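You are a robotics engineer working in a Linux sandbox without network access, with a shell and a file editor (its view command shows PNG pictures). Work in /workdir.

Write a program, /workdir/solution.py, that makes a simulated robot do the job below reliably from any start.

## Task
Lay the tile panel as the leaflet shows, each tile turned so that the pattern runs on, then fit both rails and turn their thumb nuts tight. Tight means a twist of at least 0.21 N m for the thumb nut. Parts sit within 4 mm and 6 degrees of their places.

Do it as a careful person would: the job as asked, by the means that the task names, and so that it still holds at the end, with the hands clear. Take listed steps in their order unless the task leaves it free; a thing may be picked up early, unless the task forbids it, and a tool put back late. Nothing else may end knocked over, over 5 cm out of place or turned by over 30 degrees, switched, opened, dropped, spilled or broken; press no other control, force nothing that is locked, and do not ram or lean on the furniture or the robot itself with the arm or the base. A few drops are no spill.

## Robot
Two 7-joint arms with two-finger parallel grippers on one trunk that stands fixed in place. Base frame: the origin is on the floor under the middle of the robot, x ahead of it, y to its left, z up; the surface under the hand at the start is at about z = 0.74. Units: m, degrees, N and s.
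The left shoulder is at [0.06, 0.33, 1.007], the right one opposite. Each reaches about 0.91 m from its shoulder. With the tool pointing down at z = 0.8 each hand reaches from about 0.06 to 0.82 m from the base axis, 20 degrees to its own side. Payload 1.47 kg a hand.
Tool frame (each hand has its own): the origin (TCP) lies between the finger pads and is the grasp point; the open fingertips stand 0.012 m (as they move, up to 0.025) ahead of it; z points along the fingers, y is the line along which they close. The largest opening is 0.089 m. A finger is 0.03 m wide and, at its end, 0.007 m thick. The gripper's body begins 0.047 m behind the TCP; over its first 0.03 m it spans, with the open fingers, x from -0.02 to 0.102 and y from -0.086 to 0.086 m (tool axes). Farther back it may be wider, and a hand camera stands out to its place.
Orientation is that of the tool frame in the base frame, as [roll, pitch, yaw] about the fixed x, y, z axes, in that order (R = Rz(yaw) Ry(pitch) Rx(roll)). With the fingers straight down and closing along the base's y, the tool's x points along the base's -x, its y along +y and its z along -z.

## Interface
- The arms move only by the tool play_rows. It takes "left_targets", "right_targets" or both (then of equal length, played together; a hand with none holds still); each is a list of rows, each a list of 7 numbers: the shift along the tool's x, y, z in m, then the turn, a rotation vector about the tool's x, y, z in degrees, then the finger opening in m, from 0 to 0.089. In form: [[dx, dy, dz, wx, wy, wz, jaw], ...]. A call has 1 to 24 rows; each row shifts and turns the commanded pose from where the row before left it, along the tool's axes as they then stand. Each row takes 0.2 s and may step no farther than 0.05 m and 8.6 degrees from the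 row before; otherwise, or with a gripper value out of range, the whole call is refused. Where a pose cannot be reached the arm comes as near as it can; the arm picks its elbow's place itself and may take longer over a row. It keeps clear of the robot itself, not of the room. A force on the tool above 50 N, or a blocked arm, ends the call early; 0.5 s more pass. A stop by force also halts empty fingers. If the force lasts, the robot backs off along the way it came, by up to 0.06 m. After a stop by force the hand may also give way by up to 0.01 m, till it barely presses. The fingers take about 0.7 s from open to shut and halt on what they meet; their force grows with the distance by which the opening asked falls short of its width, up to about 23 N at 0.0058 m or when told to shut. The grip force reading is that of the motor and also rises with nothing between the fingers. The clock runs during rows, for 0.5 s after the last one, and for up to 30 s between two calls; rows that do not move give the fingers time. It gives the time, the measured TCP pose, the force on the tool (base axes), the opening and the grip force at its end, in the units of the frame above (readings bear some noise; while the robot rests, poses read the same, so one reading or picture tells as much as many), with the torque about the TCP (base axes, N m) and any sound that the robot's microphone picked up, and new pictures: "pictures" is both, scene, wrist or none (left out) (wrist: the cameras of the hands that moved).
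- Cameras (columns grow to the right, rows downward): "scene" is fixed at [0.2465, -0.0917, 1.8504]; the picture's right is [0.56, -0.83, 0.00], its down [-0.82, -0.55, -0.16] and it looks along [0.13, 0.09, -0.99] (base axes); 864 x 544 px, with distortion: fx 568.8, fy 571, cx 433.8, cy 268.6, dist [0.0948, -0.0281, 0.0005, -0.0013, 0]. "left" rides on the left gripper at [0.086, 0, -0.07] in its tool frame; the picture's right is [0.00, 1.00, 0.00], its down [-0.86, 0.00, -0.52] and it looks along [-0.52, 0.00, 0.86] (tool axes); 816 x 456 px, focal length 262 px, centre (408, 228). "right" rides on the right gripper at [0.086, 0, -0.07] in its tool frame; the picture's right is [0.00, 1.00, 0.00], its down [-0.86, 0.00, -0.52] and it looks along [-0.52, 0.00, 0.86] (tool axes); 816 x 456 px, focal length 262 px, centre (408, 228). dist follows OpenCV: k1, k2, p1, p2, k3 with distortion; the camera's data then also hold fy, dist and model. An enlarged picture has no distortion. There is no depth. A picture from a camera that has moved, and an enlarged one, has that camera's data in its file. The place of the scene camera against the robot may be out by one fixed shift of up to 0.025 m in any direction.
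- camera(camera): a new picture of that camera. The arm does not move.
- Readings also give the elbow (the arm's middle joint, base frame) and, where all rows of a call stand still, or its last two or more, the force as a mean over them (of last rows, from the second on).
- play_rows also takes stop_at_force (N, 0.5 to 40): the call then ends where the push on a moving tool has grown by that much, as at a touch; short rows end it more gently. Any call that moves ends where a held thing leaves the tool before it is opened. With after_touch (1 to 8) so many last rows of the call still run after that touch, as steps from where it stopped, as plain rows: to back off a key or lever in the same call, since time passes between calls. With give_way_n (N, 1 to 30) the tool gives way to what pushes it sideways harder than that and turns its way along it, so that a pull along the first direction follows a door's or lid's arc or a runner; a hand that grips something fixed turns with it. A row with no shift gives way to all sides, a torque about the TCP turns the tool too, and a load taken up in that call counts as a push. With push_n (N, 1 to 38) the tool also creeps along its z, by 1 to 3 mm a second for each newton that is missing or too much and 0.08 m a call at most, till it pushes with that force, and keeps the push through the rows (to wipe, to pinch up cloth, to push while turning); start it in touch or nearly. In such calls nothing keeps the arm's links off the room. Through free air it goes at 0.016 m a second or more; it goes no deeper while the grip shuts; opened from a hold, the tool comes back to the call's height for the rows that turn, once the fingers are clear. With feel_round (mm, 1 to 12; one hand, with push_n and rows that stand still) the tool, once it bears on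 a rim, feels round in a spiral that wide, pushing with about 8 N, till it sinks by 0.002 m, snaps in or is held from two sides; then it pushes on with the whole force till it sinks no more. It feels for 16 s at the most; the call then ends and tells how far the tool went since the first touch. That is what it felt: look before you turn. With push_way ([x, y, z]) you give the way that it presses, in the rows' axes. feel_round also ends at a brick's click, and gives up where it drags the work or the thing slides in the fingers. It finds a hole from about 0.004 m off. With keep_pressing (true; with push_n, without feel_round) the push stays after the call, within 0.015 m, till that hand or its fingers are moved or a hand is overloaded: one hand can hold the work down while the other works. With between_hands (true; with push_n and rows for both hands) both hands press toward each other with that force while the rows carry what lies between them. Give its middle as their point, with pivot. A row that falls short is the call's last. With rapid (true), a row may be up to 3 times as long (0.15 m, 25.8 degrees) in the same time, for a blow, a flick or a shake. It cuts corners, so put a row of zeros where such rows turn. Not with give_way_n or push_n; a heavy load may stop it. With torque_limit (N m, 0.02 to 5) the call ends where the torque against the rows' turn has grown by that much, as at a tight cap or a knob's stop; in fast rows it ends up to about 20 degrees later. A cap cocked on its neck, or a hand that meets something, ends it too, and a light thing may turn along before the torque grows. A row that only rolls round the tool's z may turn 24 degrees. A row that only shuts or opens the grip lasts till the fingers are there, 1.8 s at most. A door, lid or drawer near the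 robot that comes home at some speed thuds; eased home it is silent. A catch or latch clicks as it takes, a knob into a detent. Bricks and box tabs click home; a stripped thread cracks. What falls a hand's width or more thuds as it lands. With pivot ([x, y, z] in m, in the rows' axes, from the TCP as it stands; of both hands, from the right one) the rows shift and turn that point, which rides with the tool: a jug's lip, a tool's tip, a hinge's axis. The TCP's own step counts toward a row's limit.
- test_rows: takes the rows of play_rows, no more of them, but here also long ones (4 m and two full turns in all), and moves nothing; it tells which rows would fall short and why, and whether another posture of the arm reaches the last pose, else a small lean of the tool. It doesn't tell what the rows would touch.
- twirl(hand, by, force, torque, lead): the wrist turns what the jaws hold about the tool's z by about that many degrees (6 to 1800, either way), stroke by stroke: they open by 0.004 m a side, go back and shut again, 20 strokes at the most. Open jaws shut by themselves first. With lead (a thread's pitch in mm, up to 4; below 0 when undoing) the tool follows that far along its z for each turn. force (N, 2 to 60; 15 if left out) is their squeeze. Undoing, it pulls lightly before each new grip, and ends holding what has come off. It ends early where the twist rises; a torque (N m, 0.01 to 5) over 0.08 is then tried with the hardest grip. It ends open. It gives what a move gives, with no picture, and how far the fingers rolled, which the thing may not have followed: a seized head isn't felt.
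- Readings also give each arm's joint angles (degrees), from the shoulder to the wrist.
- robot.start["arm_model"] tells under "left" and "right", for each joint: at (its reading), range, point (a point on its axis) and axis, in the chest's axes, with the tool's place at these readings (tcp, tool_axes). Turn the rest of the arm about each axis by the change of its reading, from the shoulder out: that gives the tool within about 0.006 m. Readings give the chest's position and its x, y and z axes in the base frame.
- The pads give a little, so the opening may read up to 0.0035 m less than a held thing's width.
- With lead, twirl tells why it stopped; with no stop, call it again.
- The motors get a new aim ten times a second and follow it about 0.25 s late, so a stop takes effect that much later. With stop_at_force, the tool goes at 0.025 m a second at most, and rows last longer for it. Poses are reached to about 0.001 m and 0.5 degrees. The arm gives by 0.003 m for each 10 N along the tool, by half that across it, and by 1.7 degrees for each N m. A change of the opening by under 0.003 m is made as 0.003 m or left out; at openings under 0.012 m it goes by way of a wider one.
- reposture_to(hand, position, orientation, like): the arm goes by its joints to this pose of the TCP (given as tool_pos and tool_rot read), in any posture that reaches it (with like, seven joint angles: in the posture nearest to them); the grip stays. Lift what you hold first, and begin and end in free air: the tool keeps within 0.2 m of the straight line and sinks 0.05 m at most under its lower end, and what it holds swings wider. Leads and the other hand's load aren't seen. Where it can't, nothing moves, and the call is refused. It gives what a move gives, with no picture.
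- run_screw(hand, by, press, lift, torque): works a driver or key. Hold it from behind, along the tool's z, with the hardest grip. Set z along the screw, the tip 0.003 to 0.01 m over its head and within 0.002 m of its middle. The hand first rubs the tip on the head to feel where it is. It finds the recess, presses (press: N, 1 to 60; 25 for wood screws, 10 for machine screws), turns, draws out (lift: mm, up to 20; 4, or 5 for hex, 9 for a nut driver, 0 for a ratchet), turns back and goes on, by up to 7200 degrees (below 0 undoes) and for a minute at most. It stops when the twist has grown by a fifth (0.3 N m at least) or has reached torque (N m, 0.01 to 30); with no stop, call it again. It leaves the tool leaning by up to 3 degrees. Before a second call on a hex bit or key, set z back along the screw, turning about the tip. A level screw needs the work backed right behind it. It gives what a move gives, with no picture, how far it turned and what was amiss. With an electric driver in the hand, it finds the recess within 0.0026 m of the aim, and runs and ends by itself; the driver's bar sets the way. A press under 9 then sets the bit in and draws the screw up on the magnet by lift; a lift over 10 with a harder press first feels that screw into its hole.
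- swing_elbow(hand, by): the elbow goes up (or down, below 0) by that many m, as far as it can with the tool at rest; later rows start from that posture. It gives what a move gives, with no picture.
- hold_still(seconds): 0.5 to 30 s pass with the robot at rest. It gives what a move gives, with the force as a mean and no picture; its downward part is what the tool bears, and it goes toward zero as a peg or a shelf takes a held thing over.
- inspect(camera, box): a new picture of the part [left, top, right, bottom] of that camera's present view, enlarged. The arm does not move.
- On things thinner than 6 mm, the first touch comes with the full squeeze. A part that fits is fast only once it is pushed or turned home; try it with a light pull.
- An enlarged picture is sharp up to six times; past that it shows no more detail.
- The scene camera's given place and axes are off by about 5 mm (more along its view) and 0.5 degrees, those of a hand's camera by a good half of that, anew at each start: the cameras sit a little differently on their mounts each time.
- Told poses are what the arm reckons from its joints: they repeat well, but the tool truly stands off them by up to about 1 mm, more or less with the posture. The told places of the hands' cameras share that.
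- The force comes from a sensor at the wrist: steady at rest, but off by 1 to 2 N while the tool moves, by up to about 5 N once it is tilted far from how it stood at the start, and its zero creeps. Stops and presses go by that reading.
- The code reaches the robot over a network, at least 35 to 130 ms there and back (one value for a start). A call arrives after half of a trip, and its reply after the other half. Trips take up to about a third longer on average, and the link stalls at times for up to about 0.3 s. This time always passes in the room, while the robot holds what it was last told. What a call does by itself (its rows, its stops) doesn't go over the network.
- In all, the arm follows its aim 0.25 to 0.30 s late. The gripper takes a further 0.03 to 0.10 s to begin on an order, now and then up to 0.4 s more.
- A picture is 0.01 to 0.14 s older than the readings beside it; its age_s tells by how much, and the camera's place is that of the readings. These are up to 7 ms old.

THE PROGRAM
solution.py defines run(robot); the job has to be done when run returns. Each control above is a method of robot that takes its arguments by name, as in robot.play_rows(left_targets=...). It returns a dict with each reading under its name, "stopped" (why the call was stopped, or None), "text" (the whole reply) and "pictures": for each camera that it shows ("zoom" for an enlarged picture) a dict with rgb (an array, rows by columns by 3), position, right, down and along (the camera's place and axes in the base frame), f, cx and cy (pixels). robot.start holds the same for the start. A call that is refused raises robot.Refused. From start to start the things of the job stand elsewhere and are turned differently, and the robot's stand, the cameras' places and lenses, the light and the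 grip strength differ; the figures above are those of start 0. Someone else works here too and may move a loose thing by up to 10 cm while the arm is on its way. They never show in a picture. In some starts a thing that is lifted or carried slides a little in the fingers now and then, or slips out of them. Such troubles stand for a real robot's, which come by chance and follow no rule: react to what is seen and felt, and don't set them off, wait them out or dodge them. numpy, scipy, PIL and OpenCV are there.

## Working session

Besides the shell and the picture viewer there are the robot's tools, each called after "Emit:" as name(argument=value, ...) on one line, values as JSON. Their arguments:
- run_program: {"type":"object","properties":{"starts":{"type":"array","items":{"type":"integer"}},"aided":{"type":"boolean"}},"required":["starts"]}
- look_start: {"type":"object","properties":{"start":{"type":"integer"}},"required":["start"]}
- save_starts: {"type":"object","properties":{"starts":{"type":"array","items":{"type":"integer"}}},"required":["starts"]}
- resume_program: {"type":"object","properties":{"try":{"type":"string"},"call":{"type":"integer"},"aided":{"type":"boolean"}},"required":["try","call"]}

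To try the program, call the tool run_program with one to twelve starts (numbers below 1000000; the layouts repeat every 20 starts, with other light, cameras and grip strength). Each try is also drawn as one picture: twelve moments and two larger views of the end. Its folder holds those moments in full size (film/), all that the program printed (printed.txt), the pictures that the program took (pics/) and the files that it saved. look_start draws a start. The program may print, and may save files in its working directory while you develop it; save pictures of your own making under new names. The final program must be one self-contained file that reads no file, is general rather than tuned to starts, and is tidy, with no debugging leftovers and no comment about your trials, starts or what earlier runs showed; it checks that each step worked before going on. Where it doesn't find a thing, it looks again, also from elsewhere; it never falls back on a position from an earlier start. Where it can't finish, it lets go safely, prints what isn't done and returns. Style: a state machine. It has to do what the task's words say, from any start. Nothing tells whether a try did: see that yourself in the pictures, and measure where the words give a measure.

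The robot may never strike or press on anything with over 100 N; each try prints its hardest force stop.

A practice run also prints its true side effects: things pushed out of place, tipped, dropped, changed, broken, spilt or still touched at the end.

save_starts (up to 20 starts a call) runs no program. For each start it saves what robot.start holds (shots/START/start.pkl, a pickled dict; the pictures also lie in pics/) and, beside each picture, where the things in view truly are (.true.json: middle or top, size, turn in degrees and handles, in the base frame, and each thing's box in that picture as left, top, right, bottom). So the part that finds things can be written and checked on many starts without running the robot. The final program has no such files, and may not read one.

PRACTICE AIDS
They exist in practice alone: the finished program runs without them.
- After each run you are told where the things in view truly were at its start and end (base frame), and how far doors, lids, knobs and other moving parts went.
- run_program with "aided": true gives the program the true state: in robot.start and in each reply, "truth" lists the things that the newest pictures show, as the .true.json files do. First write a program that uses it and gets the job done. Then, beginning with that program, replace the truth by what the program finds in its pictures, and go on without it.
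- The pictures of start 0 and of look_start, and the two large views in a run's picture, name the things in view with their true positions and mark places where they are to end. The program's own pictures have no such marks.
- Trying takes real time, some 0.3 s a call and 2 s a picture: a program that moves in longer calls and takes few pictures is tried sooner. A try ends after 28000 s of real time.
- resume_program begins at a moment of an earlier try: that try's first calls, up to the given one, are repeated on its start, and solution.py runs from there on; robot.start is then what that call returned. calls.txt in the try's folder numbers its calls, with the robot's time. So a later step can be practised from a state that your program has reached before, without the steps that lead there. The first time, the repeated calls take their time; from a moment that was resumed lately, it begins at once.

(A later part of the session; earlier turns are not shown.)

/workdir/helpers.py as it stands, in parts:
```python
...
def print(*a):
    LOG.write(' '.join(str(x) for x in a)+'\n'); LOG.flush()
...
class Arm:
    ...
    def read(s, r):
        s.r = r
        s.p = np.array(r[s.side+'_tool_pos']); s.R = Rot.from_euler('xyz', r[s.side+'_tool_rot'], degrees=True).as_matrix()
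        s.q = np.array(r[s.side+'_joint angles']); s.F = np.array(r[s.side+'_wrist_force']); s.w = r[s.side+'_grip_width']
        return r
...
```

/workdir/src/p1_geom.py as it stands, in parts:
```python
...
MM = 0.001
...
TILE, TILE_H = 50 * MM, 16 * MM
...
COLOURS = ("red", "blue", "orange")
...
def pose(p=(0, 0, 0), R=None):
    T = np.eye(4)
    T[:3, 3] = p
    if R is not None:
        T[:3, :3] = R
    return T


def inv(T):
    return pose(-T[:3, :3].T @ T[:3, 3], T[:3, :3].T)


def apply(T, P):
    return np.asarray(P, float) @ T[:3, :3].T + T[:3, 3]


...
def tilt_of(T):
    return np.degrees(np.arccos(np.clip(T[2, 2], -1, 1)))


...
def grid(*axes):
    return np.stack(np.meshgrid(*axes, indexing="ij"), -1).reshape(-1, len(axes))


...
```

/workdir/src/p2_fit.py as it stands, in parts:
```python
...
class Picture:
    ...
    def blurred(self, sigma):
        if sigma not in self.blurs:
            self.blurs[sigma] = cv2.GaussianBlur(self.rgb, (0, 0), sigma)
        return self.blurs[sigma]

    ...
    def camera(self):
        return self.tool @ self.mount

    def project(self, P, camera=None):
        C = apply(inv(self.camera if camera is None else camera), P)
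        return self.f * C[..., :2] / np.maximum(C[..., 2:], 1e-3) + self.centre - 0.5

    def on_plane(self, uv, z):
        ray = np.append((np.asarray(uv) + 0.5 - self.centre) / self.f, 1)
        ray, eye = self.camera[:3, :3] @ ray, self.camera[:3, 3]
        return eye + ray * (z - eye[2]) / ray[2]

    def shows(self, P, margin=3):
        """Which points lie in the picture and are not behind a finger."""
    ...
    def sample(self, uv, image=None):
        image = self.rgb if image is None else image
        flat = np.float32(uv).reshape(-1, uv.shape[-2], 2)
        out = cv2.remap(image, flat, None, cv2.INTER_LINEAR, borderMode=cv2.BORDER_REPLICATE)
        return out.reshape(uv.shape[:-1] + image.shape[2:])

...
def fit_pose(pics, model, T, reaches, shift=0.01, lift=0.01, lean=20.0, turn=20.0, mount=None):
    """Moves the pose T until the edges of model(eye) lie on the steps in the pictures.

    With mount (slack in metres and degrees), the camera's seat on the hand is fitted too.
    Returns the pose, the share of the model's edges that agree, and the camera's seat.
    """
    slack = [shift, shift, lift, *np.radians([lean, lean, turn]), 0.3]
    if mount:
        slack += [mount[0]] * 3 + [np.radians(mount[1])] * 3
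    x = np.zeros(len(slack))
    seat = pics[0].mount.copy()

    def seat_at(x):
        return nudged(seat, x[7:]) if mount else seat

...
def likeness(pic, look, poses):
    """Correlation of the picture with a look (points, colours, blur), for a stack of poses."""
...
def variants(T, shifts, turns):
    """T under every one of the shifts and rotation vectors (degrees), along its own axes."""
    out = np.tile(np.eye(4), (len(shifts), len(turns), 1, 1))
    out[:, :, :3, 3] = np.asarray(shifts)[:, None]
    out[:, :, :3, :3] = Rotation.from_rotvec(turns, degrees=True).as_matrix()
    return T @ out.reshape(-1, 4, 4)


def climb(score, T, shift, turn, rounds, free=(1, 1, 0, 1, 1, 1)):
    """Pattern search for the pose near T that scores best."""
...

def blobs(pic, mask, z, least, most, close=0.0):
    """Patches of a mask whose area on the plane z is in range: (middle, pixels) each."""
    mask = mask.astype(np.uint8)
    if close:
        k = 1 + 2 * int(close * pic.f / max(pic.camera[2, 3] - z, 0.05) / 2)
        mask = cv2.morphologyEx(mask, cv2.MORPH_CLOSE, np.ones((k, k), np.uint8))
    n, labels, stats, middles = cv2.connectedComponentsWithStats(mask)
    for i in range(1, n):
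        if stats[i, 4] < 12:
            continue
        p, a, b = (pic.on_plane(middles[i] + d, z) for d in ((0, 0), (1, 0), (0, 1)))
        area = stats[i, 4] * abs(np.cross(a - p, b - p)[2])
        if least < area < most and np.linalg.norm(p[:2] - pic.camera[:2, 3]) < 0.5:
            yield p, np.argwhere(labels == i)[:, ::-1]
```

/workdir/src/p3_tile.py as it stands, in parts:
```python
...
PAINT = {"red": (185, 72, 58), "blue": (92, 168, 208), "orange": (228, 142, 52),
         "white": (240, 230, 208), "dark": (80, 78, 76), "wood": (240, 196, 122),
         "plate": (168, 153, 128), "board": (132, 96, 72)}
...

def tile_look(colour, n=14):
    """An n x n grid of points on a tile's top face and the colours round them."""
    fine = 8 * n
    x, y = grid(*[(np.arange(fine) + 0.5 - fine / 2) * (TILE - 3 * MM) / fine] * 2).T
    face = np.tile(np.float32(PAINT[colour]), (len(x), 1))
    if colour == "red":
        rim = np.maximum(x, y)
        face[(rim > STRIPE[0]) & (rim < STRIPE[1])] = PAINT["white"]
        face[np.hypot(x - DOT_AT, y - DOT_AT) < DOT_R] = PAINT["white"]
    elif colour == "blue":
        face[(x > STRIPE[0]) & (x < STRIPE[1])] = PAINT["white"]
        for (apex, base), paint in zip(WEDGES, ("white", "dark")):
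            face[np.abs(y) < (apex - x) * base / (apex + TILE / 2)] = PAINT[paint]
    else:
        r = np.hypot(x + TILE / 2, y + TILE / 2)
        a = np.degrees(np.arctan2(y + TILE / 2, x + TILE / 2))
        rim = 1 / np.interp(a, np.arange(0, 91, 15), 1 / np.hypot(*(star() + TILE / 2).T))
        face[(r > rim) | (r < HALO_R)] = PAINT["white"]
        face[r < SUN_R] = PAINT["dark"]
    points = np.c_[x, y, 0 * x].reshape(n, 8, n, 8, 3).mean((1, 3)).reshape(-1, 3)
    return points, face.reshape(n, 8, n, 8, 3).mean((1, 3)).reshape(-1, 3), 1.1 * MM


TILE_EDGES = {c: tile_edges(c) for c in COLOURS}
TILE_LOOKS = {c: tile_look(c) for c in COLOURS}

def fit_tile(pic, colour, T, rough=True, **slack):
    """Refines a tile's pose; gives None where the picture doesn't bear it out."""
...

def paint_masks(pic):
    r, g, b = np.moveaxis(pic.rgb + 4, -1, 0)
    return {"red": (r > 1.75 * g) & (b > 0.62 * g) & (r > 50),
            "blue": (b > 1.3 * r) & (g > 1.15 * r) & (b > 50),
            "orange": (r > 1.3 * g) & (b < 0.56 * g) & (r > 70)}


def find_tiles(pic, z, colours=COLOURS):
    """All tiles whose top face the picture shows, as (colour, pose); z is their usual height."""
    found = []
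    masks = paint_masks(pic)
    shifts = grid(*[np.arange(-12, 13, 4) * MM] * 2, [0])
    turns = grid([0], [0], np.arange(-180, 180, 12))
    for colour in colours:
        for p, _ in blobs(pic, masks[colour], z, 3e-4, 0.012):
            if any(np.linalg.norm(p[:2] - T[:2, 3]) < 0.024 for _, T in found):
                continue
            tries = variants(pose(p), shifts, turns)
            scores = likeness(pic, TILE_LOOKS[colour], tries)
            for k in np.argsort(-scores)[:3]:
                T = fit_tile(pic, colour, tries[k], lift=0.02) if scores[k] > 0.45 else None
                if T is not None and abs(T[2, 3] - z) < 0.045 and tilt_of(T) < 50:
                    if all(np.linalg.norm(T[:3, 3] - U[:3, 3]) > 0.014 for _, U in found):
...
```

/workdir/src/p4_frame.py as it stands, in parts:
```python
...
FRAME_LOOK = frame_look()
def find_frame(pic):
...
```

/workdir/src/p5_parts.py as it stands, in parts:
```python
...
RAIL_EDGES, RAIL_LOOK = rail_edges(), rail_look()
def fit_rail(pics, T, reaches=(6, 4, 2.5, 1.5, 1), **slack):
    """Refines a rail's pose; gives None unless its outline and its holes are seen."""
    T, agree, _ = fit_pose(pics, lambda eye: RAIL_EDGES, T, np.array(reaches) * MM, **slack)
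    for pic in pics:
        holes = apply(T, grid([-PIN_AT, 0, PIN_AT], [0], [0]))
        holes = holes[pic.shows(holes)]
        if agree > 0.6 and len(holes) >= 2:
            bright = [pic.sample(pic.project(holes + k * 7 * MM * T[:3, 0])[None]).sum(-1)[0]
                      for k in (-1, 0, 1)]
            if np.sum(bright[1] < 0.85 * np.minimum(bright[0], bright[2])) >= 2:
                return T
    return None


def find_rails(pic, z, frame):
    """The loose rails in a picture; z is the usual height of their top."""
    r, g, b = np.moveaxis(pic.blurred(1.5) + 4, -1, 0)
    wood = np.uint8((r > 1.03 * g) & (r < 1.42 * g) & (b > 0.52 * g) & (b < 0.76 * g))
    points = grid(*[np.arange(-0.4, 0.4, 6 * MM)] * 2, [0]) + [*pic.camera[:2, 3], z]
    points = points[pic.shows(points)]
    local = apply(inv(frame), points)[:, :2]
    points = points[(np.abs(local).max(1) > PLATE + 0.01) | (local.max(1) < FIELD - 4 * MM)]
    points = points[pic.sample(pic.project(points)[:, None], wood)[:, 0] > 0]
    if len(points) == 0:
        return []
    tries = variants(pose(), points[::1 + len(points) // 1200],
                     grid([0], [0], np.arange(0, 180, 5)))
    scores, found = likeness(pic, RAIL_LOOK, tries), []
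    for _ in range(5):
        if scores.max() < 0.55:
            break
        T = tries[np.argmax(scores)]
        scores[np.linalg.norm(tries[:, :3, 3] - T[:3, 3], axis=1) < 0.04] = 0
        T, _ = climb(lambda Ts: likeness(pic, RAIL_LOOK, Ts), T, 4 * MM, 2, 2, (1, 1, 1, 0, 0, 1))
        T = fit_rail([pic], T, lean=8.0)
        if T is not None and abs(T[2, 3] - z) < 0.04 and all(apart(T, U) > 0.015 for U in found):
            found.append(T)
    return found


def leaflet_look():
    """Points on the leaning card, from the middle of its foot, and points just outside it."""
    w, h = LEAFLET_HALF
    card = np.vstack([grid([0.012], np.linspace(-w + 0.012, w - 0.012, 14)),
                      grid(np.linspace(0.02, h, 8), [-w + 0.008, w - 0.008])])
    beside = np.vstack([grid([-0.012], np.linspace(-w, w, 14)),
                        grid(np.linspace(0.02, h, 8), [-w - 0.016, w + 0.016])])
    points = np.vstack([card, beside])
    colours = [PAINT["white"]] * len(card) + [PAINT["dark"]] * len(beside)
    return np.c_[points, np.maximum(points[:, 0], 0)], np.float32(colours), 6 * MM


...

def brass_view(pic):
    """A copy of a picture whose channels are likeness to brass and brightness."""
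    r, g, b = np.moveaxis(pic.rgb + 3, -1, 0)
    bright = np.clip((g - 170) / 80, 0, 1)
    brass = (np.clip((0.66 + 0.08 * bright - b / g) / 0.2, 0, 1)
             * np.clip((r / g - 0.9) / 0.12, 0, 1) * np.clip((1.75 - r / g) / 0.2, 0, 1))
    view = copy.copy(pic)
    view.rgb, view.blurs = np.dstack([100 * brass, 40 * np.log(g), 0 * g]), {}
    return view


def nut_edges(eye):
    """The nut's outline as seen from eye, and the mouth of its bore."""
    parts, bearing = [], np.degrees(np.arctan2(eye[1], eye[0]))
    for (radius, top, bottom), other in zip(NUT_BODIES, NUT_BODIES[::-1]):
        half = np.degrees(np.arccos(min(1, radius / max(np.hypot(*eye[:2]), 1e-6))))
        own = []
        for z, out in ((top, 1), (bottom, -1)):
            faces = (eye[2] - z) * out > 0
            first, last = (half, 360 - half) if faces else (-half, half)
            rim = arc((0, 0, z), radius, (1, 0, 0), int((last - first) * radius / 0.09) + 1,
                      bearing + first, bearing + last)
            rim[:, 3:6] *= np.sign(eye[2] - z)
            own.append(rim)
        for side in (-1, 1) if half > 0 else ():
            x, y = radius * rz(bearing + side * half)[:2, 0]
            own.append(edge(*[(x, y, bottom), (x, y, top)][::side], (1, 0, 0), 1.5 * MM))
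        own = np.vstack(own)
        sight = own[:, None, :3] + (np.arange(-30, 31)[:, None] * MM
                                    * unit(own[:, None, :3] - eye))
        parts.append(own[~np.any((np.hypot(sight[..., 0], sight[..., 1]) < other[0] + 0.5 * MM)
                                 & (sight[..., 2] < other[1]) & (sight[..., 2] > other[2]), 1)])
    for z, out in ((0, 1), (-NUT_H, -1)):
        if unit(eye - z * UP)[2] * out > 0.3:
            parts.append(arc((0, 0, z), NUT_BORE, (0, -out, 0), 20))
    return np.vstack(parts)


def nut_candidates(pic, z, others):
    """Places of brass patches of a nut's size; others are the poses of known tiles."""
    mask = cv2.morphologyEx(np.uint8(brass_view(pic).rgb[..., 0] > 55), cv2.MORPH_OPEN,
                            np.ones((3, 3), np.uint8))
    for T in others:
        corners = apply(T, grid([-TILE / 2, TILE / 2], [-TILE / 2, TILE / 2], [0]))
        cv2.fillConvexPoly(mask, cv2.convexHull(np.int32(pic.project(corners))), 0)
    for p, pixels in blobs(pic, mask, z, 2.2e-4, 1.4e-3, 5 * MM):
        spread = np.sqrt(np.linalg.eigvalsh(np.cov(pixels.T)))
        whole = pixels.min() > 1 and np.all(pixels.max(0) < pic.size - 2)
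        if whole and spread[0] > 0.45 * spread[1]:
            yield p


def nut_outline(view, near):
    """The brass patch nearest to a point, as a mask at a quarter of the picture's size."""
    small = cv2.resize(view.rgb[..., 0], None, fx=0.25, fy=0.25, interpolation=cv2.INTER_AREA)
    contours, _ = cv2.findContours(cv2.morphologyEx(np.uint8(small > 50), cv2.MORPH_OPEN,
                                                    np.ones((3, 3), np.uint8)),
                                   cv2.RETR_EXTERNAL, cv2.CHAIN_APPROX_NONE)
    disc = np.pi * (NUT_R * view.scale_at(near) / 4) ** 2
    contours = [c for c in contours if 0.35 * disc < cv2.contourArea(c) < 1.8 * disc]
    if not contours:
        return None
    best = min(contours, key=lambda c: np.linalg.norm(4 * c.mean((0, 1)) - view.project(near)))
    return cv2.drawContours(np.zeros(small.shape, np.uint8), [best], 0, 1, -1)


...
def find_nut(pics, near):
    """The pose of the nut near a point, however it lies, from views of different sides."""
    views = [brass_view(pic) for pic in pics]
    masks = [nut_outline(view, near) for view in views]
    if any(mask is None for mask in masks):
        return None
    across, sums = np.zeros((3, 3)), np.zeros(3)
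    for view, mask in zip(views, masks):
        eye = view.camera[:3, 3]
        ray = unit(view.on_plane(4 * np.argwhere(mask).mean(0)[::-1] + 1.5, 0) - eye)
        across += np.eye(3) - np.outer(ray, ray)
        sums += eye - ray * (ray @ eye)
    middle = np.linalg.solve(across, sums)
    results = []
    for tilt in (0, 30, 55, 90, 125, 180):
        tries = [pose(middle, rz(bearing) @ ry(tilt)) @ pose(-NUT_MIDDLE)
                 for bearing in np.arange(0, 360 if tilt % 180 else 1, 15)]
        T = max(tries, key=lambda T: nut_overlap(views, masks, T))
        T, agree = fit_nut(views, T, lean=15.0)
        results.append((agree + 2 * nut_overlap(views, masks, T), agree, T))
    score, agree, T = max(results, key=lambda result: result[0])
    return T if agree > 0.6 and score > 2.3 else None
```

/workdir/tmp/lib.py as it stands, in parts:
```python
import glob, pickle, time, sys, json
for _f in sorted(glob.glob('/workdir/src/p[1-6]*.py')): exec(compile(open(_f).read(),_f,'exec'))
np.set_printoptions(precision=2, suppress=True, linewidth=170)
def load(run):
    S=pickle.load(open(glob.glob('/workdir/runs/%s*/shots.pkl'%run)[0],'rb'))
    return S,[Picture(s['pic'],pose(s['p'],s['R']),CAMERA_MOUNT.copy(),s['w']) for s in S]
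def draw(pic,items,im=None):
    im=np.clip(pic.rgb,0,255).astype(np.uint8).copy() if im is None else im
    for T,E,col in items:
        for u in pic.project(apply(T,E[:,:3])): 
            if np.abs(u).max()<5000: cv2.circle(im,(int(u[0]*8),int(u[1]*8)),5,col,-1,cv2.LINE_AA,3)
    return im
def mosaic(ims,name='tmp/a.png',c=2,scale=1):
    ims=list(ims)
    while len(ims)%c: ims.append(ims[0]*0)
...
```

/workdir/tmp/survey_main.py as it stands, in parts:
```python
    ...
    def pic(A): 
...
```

View /workdir/tmp/a.png

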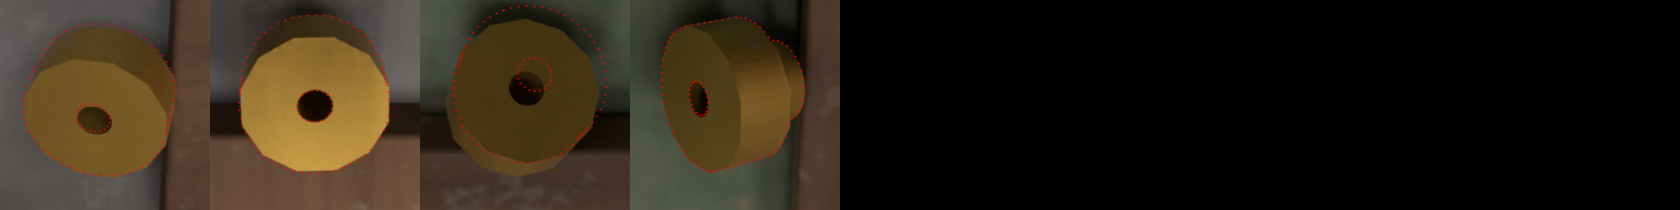

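```bash
cd /workdir && cat >> tmp/lib.py <<'E'
RUNS=['009_start0','008_start1']+['009_start%d'%i for i in range(2,8)]
def calibrated(r,side):
    S,P=load(r)
    idx=[i for i,s in enumerate(S) if s['side']==side]
    p=P[idx[0]]; F=find_frame(p)
    pts,col,_=FRAME_LOOK
    c=np.median(p.sample(p.project(apply(F,pts[(col==PAINT['plate']).all(1)]))),0)
    gain=np.array([1.12,1,0.86])*c[1]/c
    F[2,3]=.764
    F,ag,seat=fit_pose([P[i] for i in idx if S[i]['tag'] in('find','calib')],frame_edges,F,np.array([10,7,5,3,2,1.2,.8,.6])*MM,lift=1e-5,lean=0.1,mount=(5*MM,1.0))
    for i in idx: P[i].rgb=P[i].rgb*np.float32(gain); P[i].blurs={}; P[i].mount=seat
    return [S[i] for i in idx],[P[i] for i in idx],F,ag,seat
E
python - <<'E'
p='/workdir/src/p2_fit.py'; s=open(p).read()
s=s.replace("slack = [shift, shift, lift, *np.radians([lean, lean, turn]), 0.3]","slack = [shift, shift, lift, *np.radians([*np.broadcast_to(lean, 2), turn]), 0.3]")
open(p,'w').write(s)
p='/workdir/src/p5_parts.py'; s=open(p).read()
s=s.replace("""        if agree > 0.6 and len(holes) >= 2:""","""        if agree > 0.65 and len(holes) >= 2:""")
s=s.replace("if np.sum(bright[1] < 0.85 * np.minimum(bright[0], bright[2])) >= 2:","if np.all(bright[1] < 0.85 * np.minimum(bright[0], bright[2])):")
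s=s.replace("fit_rail([pic], T, lean=8.0)","fit_rail([pic], T, lean=(0.5, 8.0))")
open(p,'w').write(s)
E
cat > tmp/t8.py <<'E'
exec(open('/workdir/tmp/lib.py').read())
ims=[]
for r in RUNS:
    for side in('left','right'):
        S,P,F,ag,seat=calibrated(r,side)
        sv=P[[i for i,s in enumerate(S) if s['tag']=='survey'][0]]
        tl=find_tiles(sv,.768)
        rl=find_rails(sv,.762,F)
        nc=list(nut_candidates(sv,.762,[T for _,T in tl]))
        print(r[-1],side[0],'%.2f'%ag,np.round(F[:2,3]*1e3,1),len(tl),[(np.round(T[:3,3]*1e3).tolist(),round(tilt_of(T))) for T in rl],[np.round(q[:2]*1e3).tolist() for q in nc],end=' ')
        if r[-1]=='6' and side=='right': cv2.imwrite('tmp/b.png',np.hstack([draw(sv,[(T,TILE_EDGES[c],(0,255,0)) for c,T in tl])[...,::-1],np.uint8(brass_view(sv).rgb[...,[0,0,0]]*2.5)]))
        n=[i for i,s in enumerate(S) if s['tag']=='nut']
        for k in range(0,len(n),2):
            pics=[P[n[k]],P[n[k+1]]]
            near=pics[0].on_plane((408,228),.76); t0=time.time()
            T=find_nut(pics,near)
            print('|',None if T is None else (np.round(T[:3,3]*1e3,1).tolist(),round(tilt_of(T),1)),end='')
            if T is not None:
                for q in pics: ims.append(draw(q,[(T,nut_edges(apply(inv(T),q.camera[:3,3])),(255,0,0))])[78:378,258:558])
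        print()
mosaic(ims,'tmp/a.png',8,0.7)
E
python tmp/t8.py
```

```text
0 l 0.98 [528.1  -0.8] 8 [([671.0, 271.0, 768.0], 2)] [[412.0, 431.0]] | None| ([410.1, 434.4, 759.2], np.float64(12.7))
0 r 1.00 [528.7   0.2] 8 [([652.0, -275.0, 765.0], 1)] [[574.0, -435.0]] | ([575.6, -444.7, 752.0], np.float64(89.1))
1 l 0.99 [528.3 100.6] 8 [([652.0, 375.0, 766.0], 2)] [[583.0, 554.0]] | None| ([583.7, 555.4, 758.8], np.float64(0.6))
1 r 1.00 [527.9 100.5] 8 [([652.0, -174.0, 767.0], 3)] [[493.0, -332.0]] | ([490.8, -339.4, 756.9], np.float64(55.9))
2 l 0.99 [527.6 -49.7] 8 [([669.0, 242.0, 765.0], 1)] [[557.0, 363.0]] | None| ([556.0, 362.2, 771.3], np.float64(3.0))
2 r 0.95 [529.4 -48.7] 8 [([654.0, -325.0, 764.0], 1)] [[703.0, -367.0]] | None
3 l 0.99 [427.8 100. ] 8 [([574.0, 405.0, 766.0], 1)] [[249.0, 517.0]] | None| ([239.0, 518.6, 753.3], np.float64(89.0))
3 r 0.98 [428.2  99.7] 8 [([537.0, -153.0, 767.0], 2)] [[470.0, -309.0]] | ([469.3, -308.1, 772.2], np.float64(2.9))
4 l 0.99 [479.2  50.7] 8 [([603.0, 327.0, 765.0], 2)] [[442.0, 496.0]] | None| ([441.9, 496.8, 759.9], np.float64(2.4))
4 r 1.00 [478.5  49.9] 8 [([602.0, -225.0, 768.0], 3)] [[488.0, -388.0]] 
5 l 0.99 [527.7  50. ] 8 [([651.0, 325.0, 765.0], 2)] [[594.0, 508.0]] | None| ([594.7, 508.8, 759.5], np.float64(1.1))
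5 r 1.00 [527.9  50.4] 8 [([652.0, -224.0, 764.0], 1)] [[589.0, -363.0]] | ([588.1, -361.8, 771.3], np.float64(0.6))
6 l 0.98 [477.9  -0.7] 8 [([602.0, 274.0, 766.0], 2)] [[450.0, 282.0]] | None| None
6 r 1.00 [478.3  -1.1] 7 [([602.0, -277.0, 765.0], 1)] [] 
7 l 0.99 [428. -50.] 8 [([467.0, 388.0, 753.0], 1)] [[290.0, 364.0]] | None| ([290.8, 364.1, 770.9], np.float64(0.6))
7 r 1.00 [426.8 -50.5] 8 [([570.0, -323.0, 767.0], 2)] [[502.0, -425.0]] 
```

View /workdir/tmp/a.png

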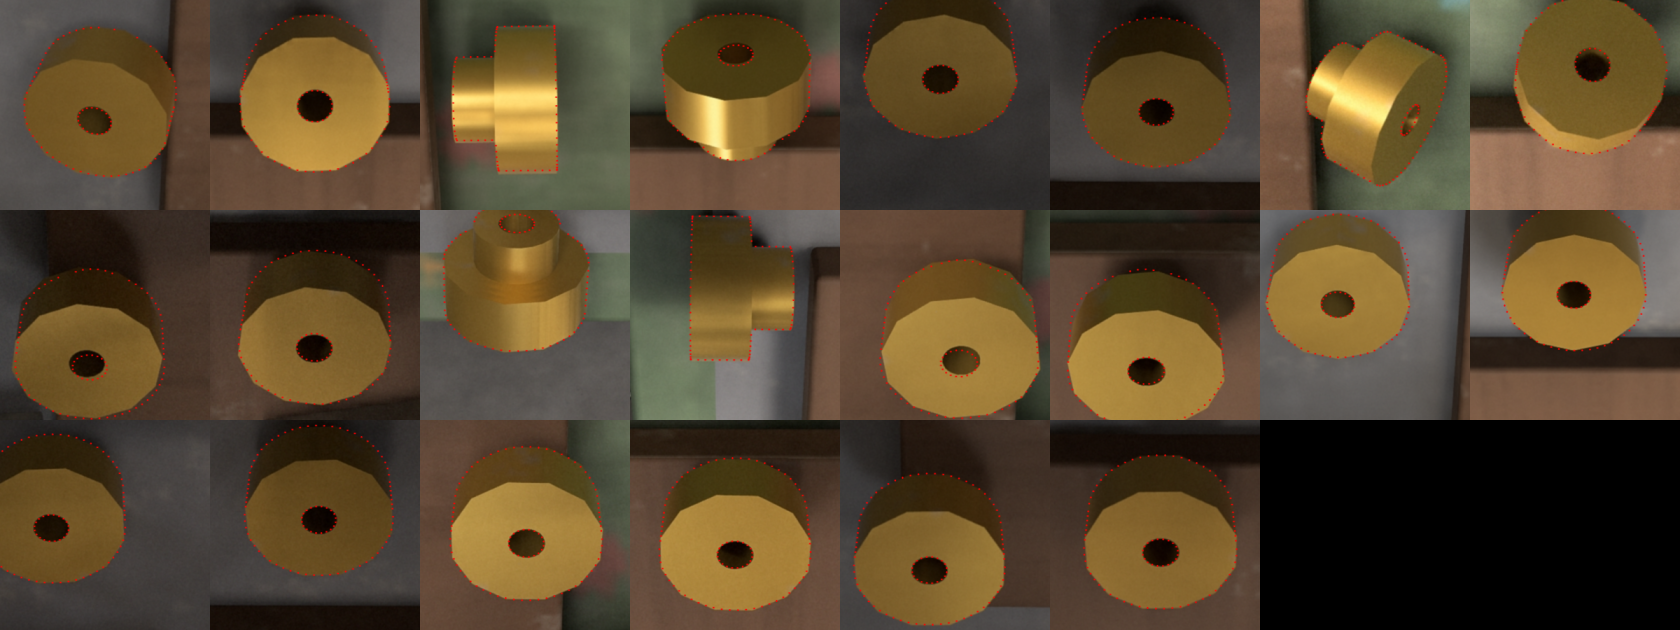

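View /workdir/tmp/b.png

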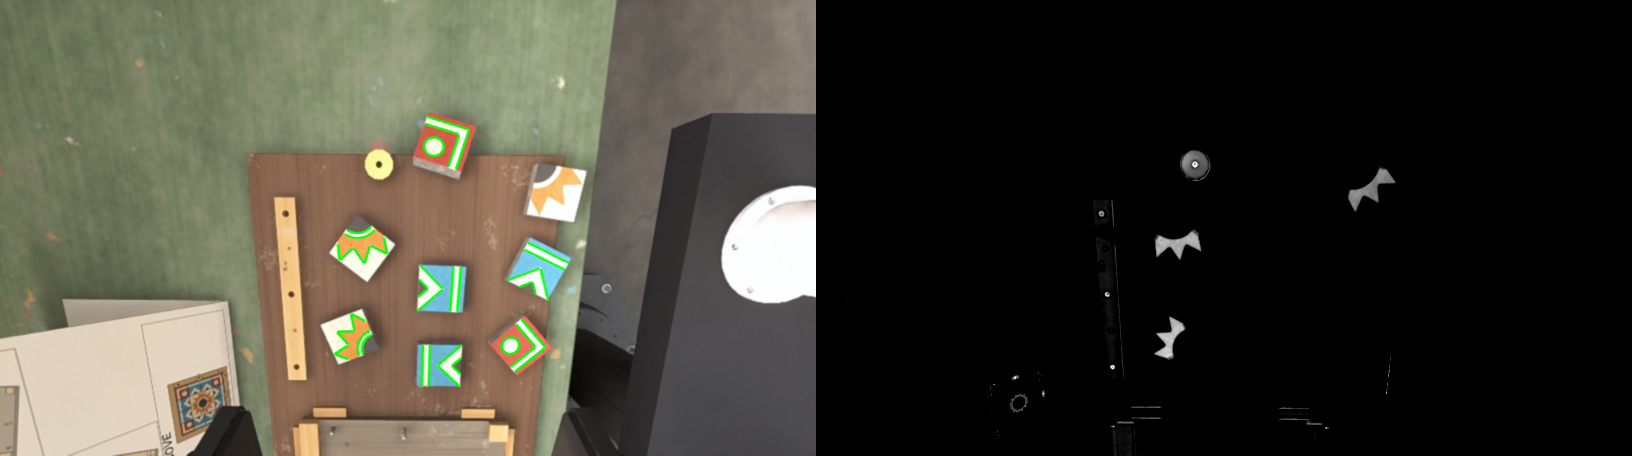

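```bash
cd /workdir && python - <<'E'
p='/workdir/src/p2_fit.py'; s=open(p).read()
i=s.index("def blobs(")
s=s[:i]+'''def search(pic, look, mask, z, step, turns, least):
    """Yields poses on the plane z, near the mask's pixels, that resemble a look: best first.

    The caller sends back how far round each one no further pose is wanted.
    """
    points = grid(*[np.arange(-0.4, 0.4, step)] * 2, [0]) + [*pic.camera[:2, 3], z]
    points = points[pic.shows(points)]
    if len(points):
        points = points[pic.sample(pic.project(points)[:, None], np.uint8(mask))[:, 0] > 0]
    if len(points) == 0:
        return
    tries = variants(pose(), points[::1 + len(points) // 2500], grid([0], [0], turns))
    scores = likeness(pic, look, tries)
    for _ in range(24):
        if scores.max() < least:
            return
        T = tries[np.argmax(scores)]
        scores[np.linalg.norm(tries[:, :3, 3] - T[:3, 3], axis=1) < 0.02] = 0
        yield T
'''
s=s.replace('''best first.

    The caller sends back how far round each one no further pose is wanted.
    """''','''best first."""''')
open(p,'w').write(s)
p='/workdir/src/p3_tile.py'; s=open(p).read()
i=s.index("def paint_masks(")
s=s[:i]+'''def paint_masks(pic):
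    r, g, b = np.moveaxis(pic.rgb + 4, -1, 0)
    return {"red": (r > 1.65 * g) & (b > 0.6 * g) & (r > 40),
            "blue": (b > 1.2 * r) & (g > 1.1 * r) & (b > 40),
            "orange": ((r > 1.4 * g) & (b < 0.6 * g) & (r > 50))
            | ((r > 240) & (r > 1.15 * g) & (b < 0.64 * g))}


def find_tiles(pic, z):
    """All tiles whose top face the picture shows, as (colour, pose); z is their usual height."""
    found = []
    window = int(0.04 * pic.f / (pic.camera[2, 3] - z))
    for colour, mask in paint_masks(pic).items():
        mask = cv2.blur(np.float32(mask), (window, window)) > 0.16
        for T in search(pic, TILE_GLANCES[colour], mask, z, 4 * MM, np.arange(0, 360, 15), 0.5):
            if all(np.linalg.norm(T[:3, 3] - U[:3, 3]) > 0.03 for _, U in found):
                T = fit_tile(pic, colour, T, lift=0.02)
                if T is not None and abs(T[2, 3] - z) < 0.05 and tilt_of(T) < 55:
                    if all(np.linalg.norm(T[:3, 3] - U[:3, 3]) > 0.014 for _, U in found):
                        found.append((colour, T))
    return found
'''
s=s.replace("def tile_look(colour, n=14):","def tile_look(colour, n):")
s=s.replace(".reshape(-1, 3), 1.1 * MM",".reshape(-1, 3), 0.3 * TILE / n")
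s=s.replace("TILE_LOOKS = {c: tile_look(c) for c in COLOURS}","TILE_LOOKS = {c: tile_look(c, 14) for c in COLOURS}\nTILE_GLANCES = {c: tile_look(c, 8) for c in COLOURS}")
open(p,'w').write(s)
p='/workdir/src/p5_parts.py'; s=open(p).read()
i=s.index("def find_rails("); j=s.index("def leaflet_look")
s=s[:i]+'''def find_rails(pic, z):
    """The loose rails in a picture; z is the usual height of their top."""
    r, g, b = np.moveaxis(pic.blurred(1.5) + 4, -1, 0)
    wood = (r > g) & (r < 1.42 * g) & (b > 0.52 * g) & (b < 0.74 * g) & (g > np.median(g))
    found = []
    for T in search(pic, RAIL_LOOK, wood, z, 6 * MM, np.arange(0, 180, 5), 0.55):
        if all(np.any(np.abs(apply(inv(U), T[:3, 3]))[:2] > (0.15, 0.015)) for U in found):
            T, _ = climb(lambda Ts: likeness(pic, RAIL_LOOK, Ts), T, 4 * MM, 2, 2,
                         (1, 1, 1, 0, 0, 1))
            T = fit_rail([pic], T, lean=(0.5, 8.0))
            if T is not None and abs(T[2, 3] - z) < 0.04:
                found.append(T)
    return found


'''+s[j:]
i=s.index("def brass_view("); j=s.index("def nut_edges")
s=s[:i]+'''def brass_view(pic):
    """A copy of a picture whose channels are likeness to brass and brightness."""
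    r, g, b = np.moveaxis(pic.rgb + 3, -1, 0)
    glare = np.clip((g - 190) / 50, 0, 1) * np.clip((1.22 - r / g) / 0.1, 0, 1)
    brass = (np.clip((0.68 + 0.2 * glare - b / g) / 0.2, 0, 1)
             * np.clip((r / g - 0.85) / 0.12, 0, 1) * np.clip((1.75 - r / g) / 0.2, 0, 1))
    view = copy.copy(pic)
    view.rgb, view.blurs = np.dstack([100 * brass, 40 * np.log(g), 0 * g]), {}
    return view


'''+s[j:]
i=s.index("def nut_candidates("); j=s.index("def nut_outline")
s=s[:i]+'''def nut_candidates(pic, z, tiles):
    """Places on the plane z of brass patches of a nut's size, apart from the given tiles."""
    mask = np.uint8(brass_view(pic).rgb[..., 0] > 55)
    for T in tiles:
        corners = apply(T, grid([-TILE / 2, TILE / 2], [-TILE / 2, TILE / 2], [0]))
        cv2.fillConvexPoly(mask, cv2.convexHull(np.int32(pic.project(corners))), 0)
    for step in (cv2.MORPH_OPEN, cv2.MORPH_CLOSE):
        mask = cv2.morphologyEx(mask, step, np.ones((4, 4), np.uint8))
    for outline in cv2.findContours(mask, cv2.RETR_EXTERNAL, cv2.CHAIN_APPROX_SIMPLE)[0]:
        middle, sides, _ = cv2.minAreaRect(outline)
        p = pic.on_plane(middle, z)
        corners = np.float32([pic.on_plane(uv, z)[:2] for uv in cv2.convexHull(outline)[:, 0]])
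        whole = outline.min() > 1 and np.all(outline.max((0, 1)) < pic.size - 2)
        if (whole and 2.5e-4 < cv2.contourArea(corners) < 1.4e-3 and min(sides) > 0.5 * max(sides)
                and np.linalg.norm(p[:2] - pic.camera[:2, 3]) < 0.45):
            yield p


'''+s[j:]
s=s.replace("    score, agree, T = max(results","    if DEBUG: print([(round(a,2),round(b,2),round(tilt_of(T))) for a,b,T in results])\n    score, agree, T = max(results")
open(p,'w').write(s)
E
cat > tmp/t8.py <<'E'
exec(open('/workdir/tmp/lib.py').read())
ims=[]; DEBUG=0
for r in RUNS:
    for side in('left','right'):
        S,P,F,ag,seat=calibrated(r,side)
        sv=P[[i for i,s in enumerate(S) if s['tag']=='survey'][0]]
        t0=time.time();tl=find_tiles(sv,.768);t1=time.time()
        rl=find_rails(sv,.762);t2=time.time()
        nc=list(nut_candidates(sv,.762,[T for _,T in tl]))
        tr=[t for s in S if s['tag']=='survey' for t in s['truth'] if 'tile' in t['name']]
        print(r[-1],side[0],len(tl),len(find_tiles(P[0],.768)),'%.1f %.1f'%(t1-t0,t2-t1),len(rl),len(find_rails(P[0],.762)),len(nc),len(list(nut_candidates(P[0],.762,[T for _,T in find_tiles(P[0],.768)]))),end=' ')
        n=[i for i,s in enumerate(S) if s['tag']=='nut']
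        for k in range(0,len(n),2):
            pics=[P[n[k]],P[n[k+1]]]
            near=pics[0].on_plane((408,228),.76); t0=time.time()
            DEBUG=(r[-1]+side[0]) in('2r','6l')
            T=find_nut(pics,near)
            if DEBUG: ims+=[np.uint8(np.clip(brass_view(q).rgb[...,[0,0,0]]*2.5,0,255)) for q in pics]
            print('|',None if T is None else (np.round(T[:3,3]*1e3,1).tolist(),float(round(tilt_of(T),1))),end='')
        print()
print(tr[0])
mosaic(ims,'tmp/a.png',3,0.5)
E
python tmp/t8.py
```

```text
0 l 8 13 0.3 0.1 1 2 1 1 | None| ([410.1, 434.4, 759.2], 12.7)
0 r 8 13 0.3 0.1 1 1 1 0 | ([575.6, -444.7, 752.0], 89.1)Traceback (most recent call last):
  File "/workdir/tmp/t8.py", line 10, in <module>
    tr=[t for s in S if s['tag']=='survey' for t in s['truth'] if 'tile' in t['name']]
                                                    ~^^^^^^^^^
TypeError: 'NoneType' object is not iterable
```

View /workdir/tmp/a.png

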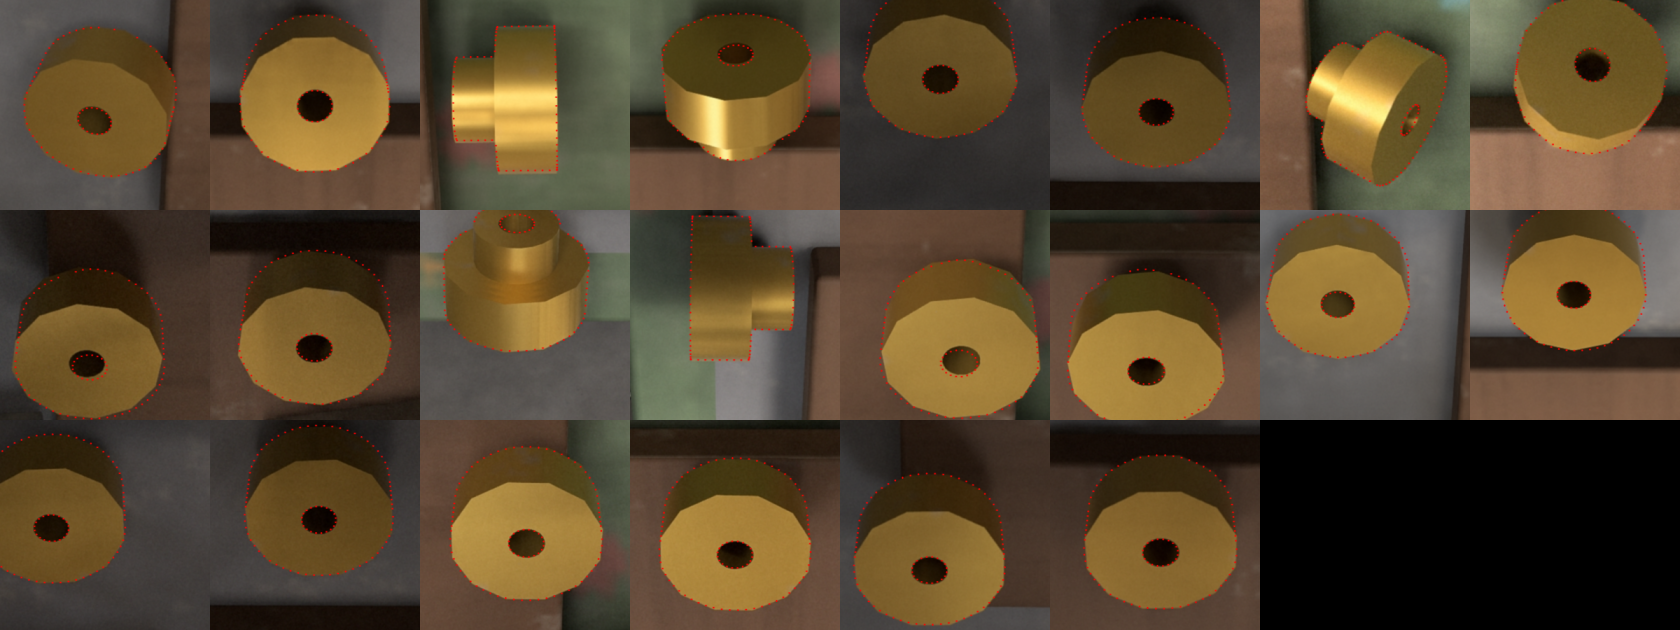

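```bash
cd /workdir && sed -i '/tr=\[t for/d; /print(tr\[0\])/d' tmp/t8.py && python tmp/t8.py
```

```text
0 l 8 13 0.3 0.2 1 2 1 1 | None| ([410.1, 434.4, 759.2], 12.7)
0 r 8 13 0.2 0.1 1 1 1 0 | ([575.6, -444.7, 752.0], 89.1)
1 l 8 12 0.2 0.1 1 2 1 1 | None| ([583.8, 555.4, 758.8], 0.4)
1 r 8 11 0.2 0.1 1 1 1 0 | ([490.8, -339.4, 756.9], 55.9)
2 l 8 11 0.3 0.2 1 1 1 1 | None| ([556.0, 362.3, 771.4], 2.6)
2 r 8 13 0.3 0.1 1 2 1 0 [(np.float64(2.13), 0.37, 9), (np.float64(2.15), 0.38, 31), (np.float64(2.24), 0.49, 58), (np.float64(2.11), 0.34, 108), (np.float64(2.12), 0.34, 115), (np.float64(2.1), 0.32, 171)]
| None
3 l 8 12 0.3 0.1 1 2 1 1 | None| ([239.0, 518.6, 753.3], 89.2)
3 r 8 10 0.2 0.1 1 1 1 1 | ([469.3, -308.2, 772.2], 2.7)
4 l 8 13 0.3 0.1 1 2 1 1 | None| ([441.9, 496.8, 759.9], 2.3)
4 r 8 13 0.3 0.1 1 2 1 1 
5 l 8 11 0.3 0.2 1 2 1 1 | None| ([594.7, 508.8, 759.5], 1.0)
5 r 8 11 0.2 0.1 1 2 1 1 | ([588.1, -361.8, 771.4], 0.7)
6 l 8 13 0.3 0.2 1 2 1 1 | None[(np.float64(2.37), 0.58, 1), (np.float64(2.19), 0.38, 35), (np.float64(2.2), 0.38, 46), (np.float64(2.21), 0.39, 71), (np.float64(2.04), 0.25, 122), (np.float64(2.22), 0.41, 179)]
| None
6 r 8 12 0.3 0.1 1 2 1 2 
7 l 8 11 0.2 0.1 1 2 1 1 | None| ([290.8, 364.1, 770.9], 0.5)
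7 r 8 14 0.2 0.1 1 2 1 1 
```

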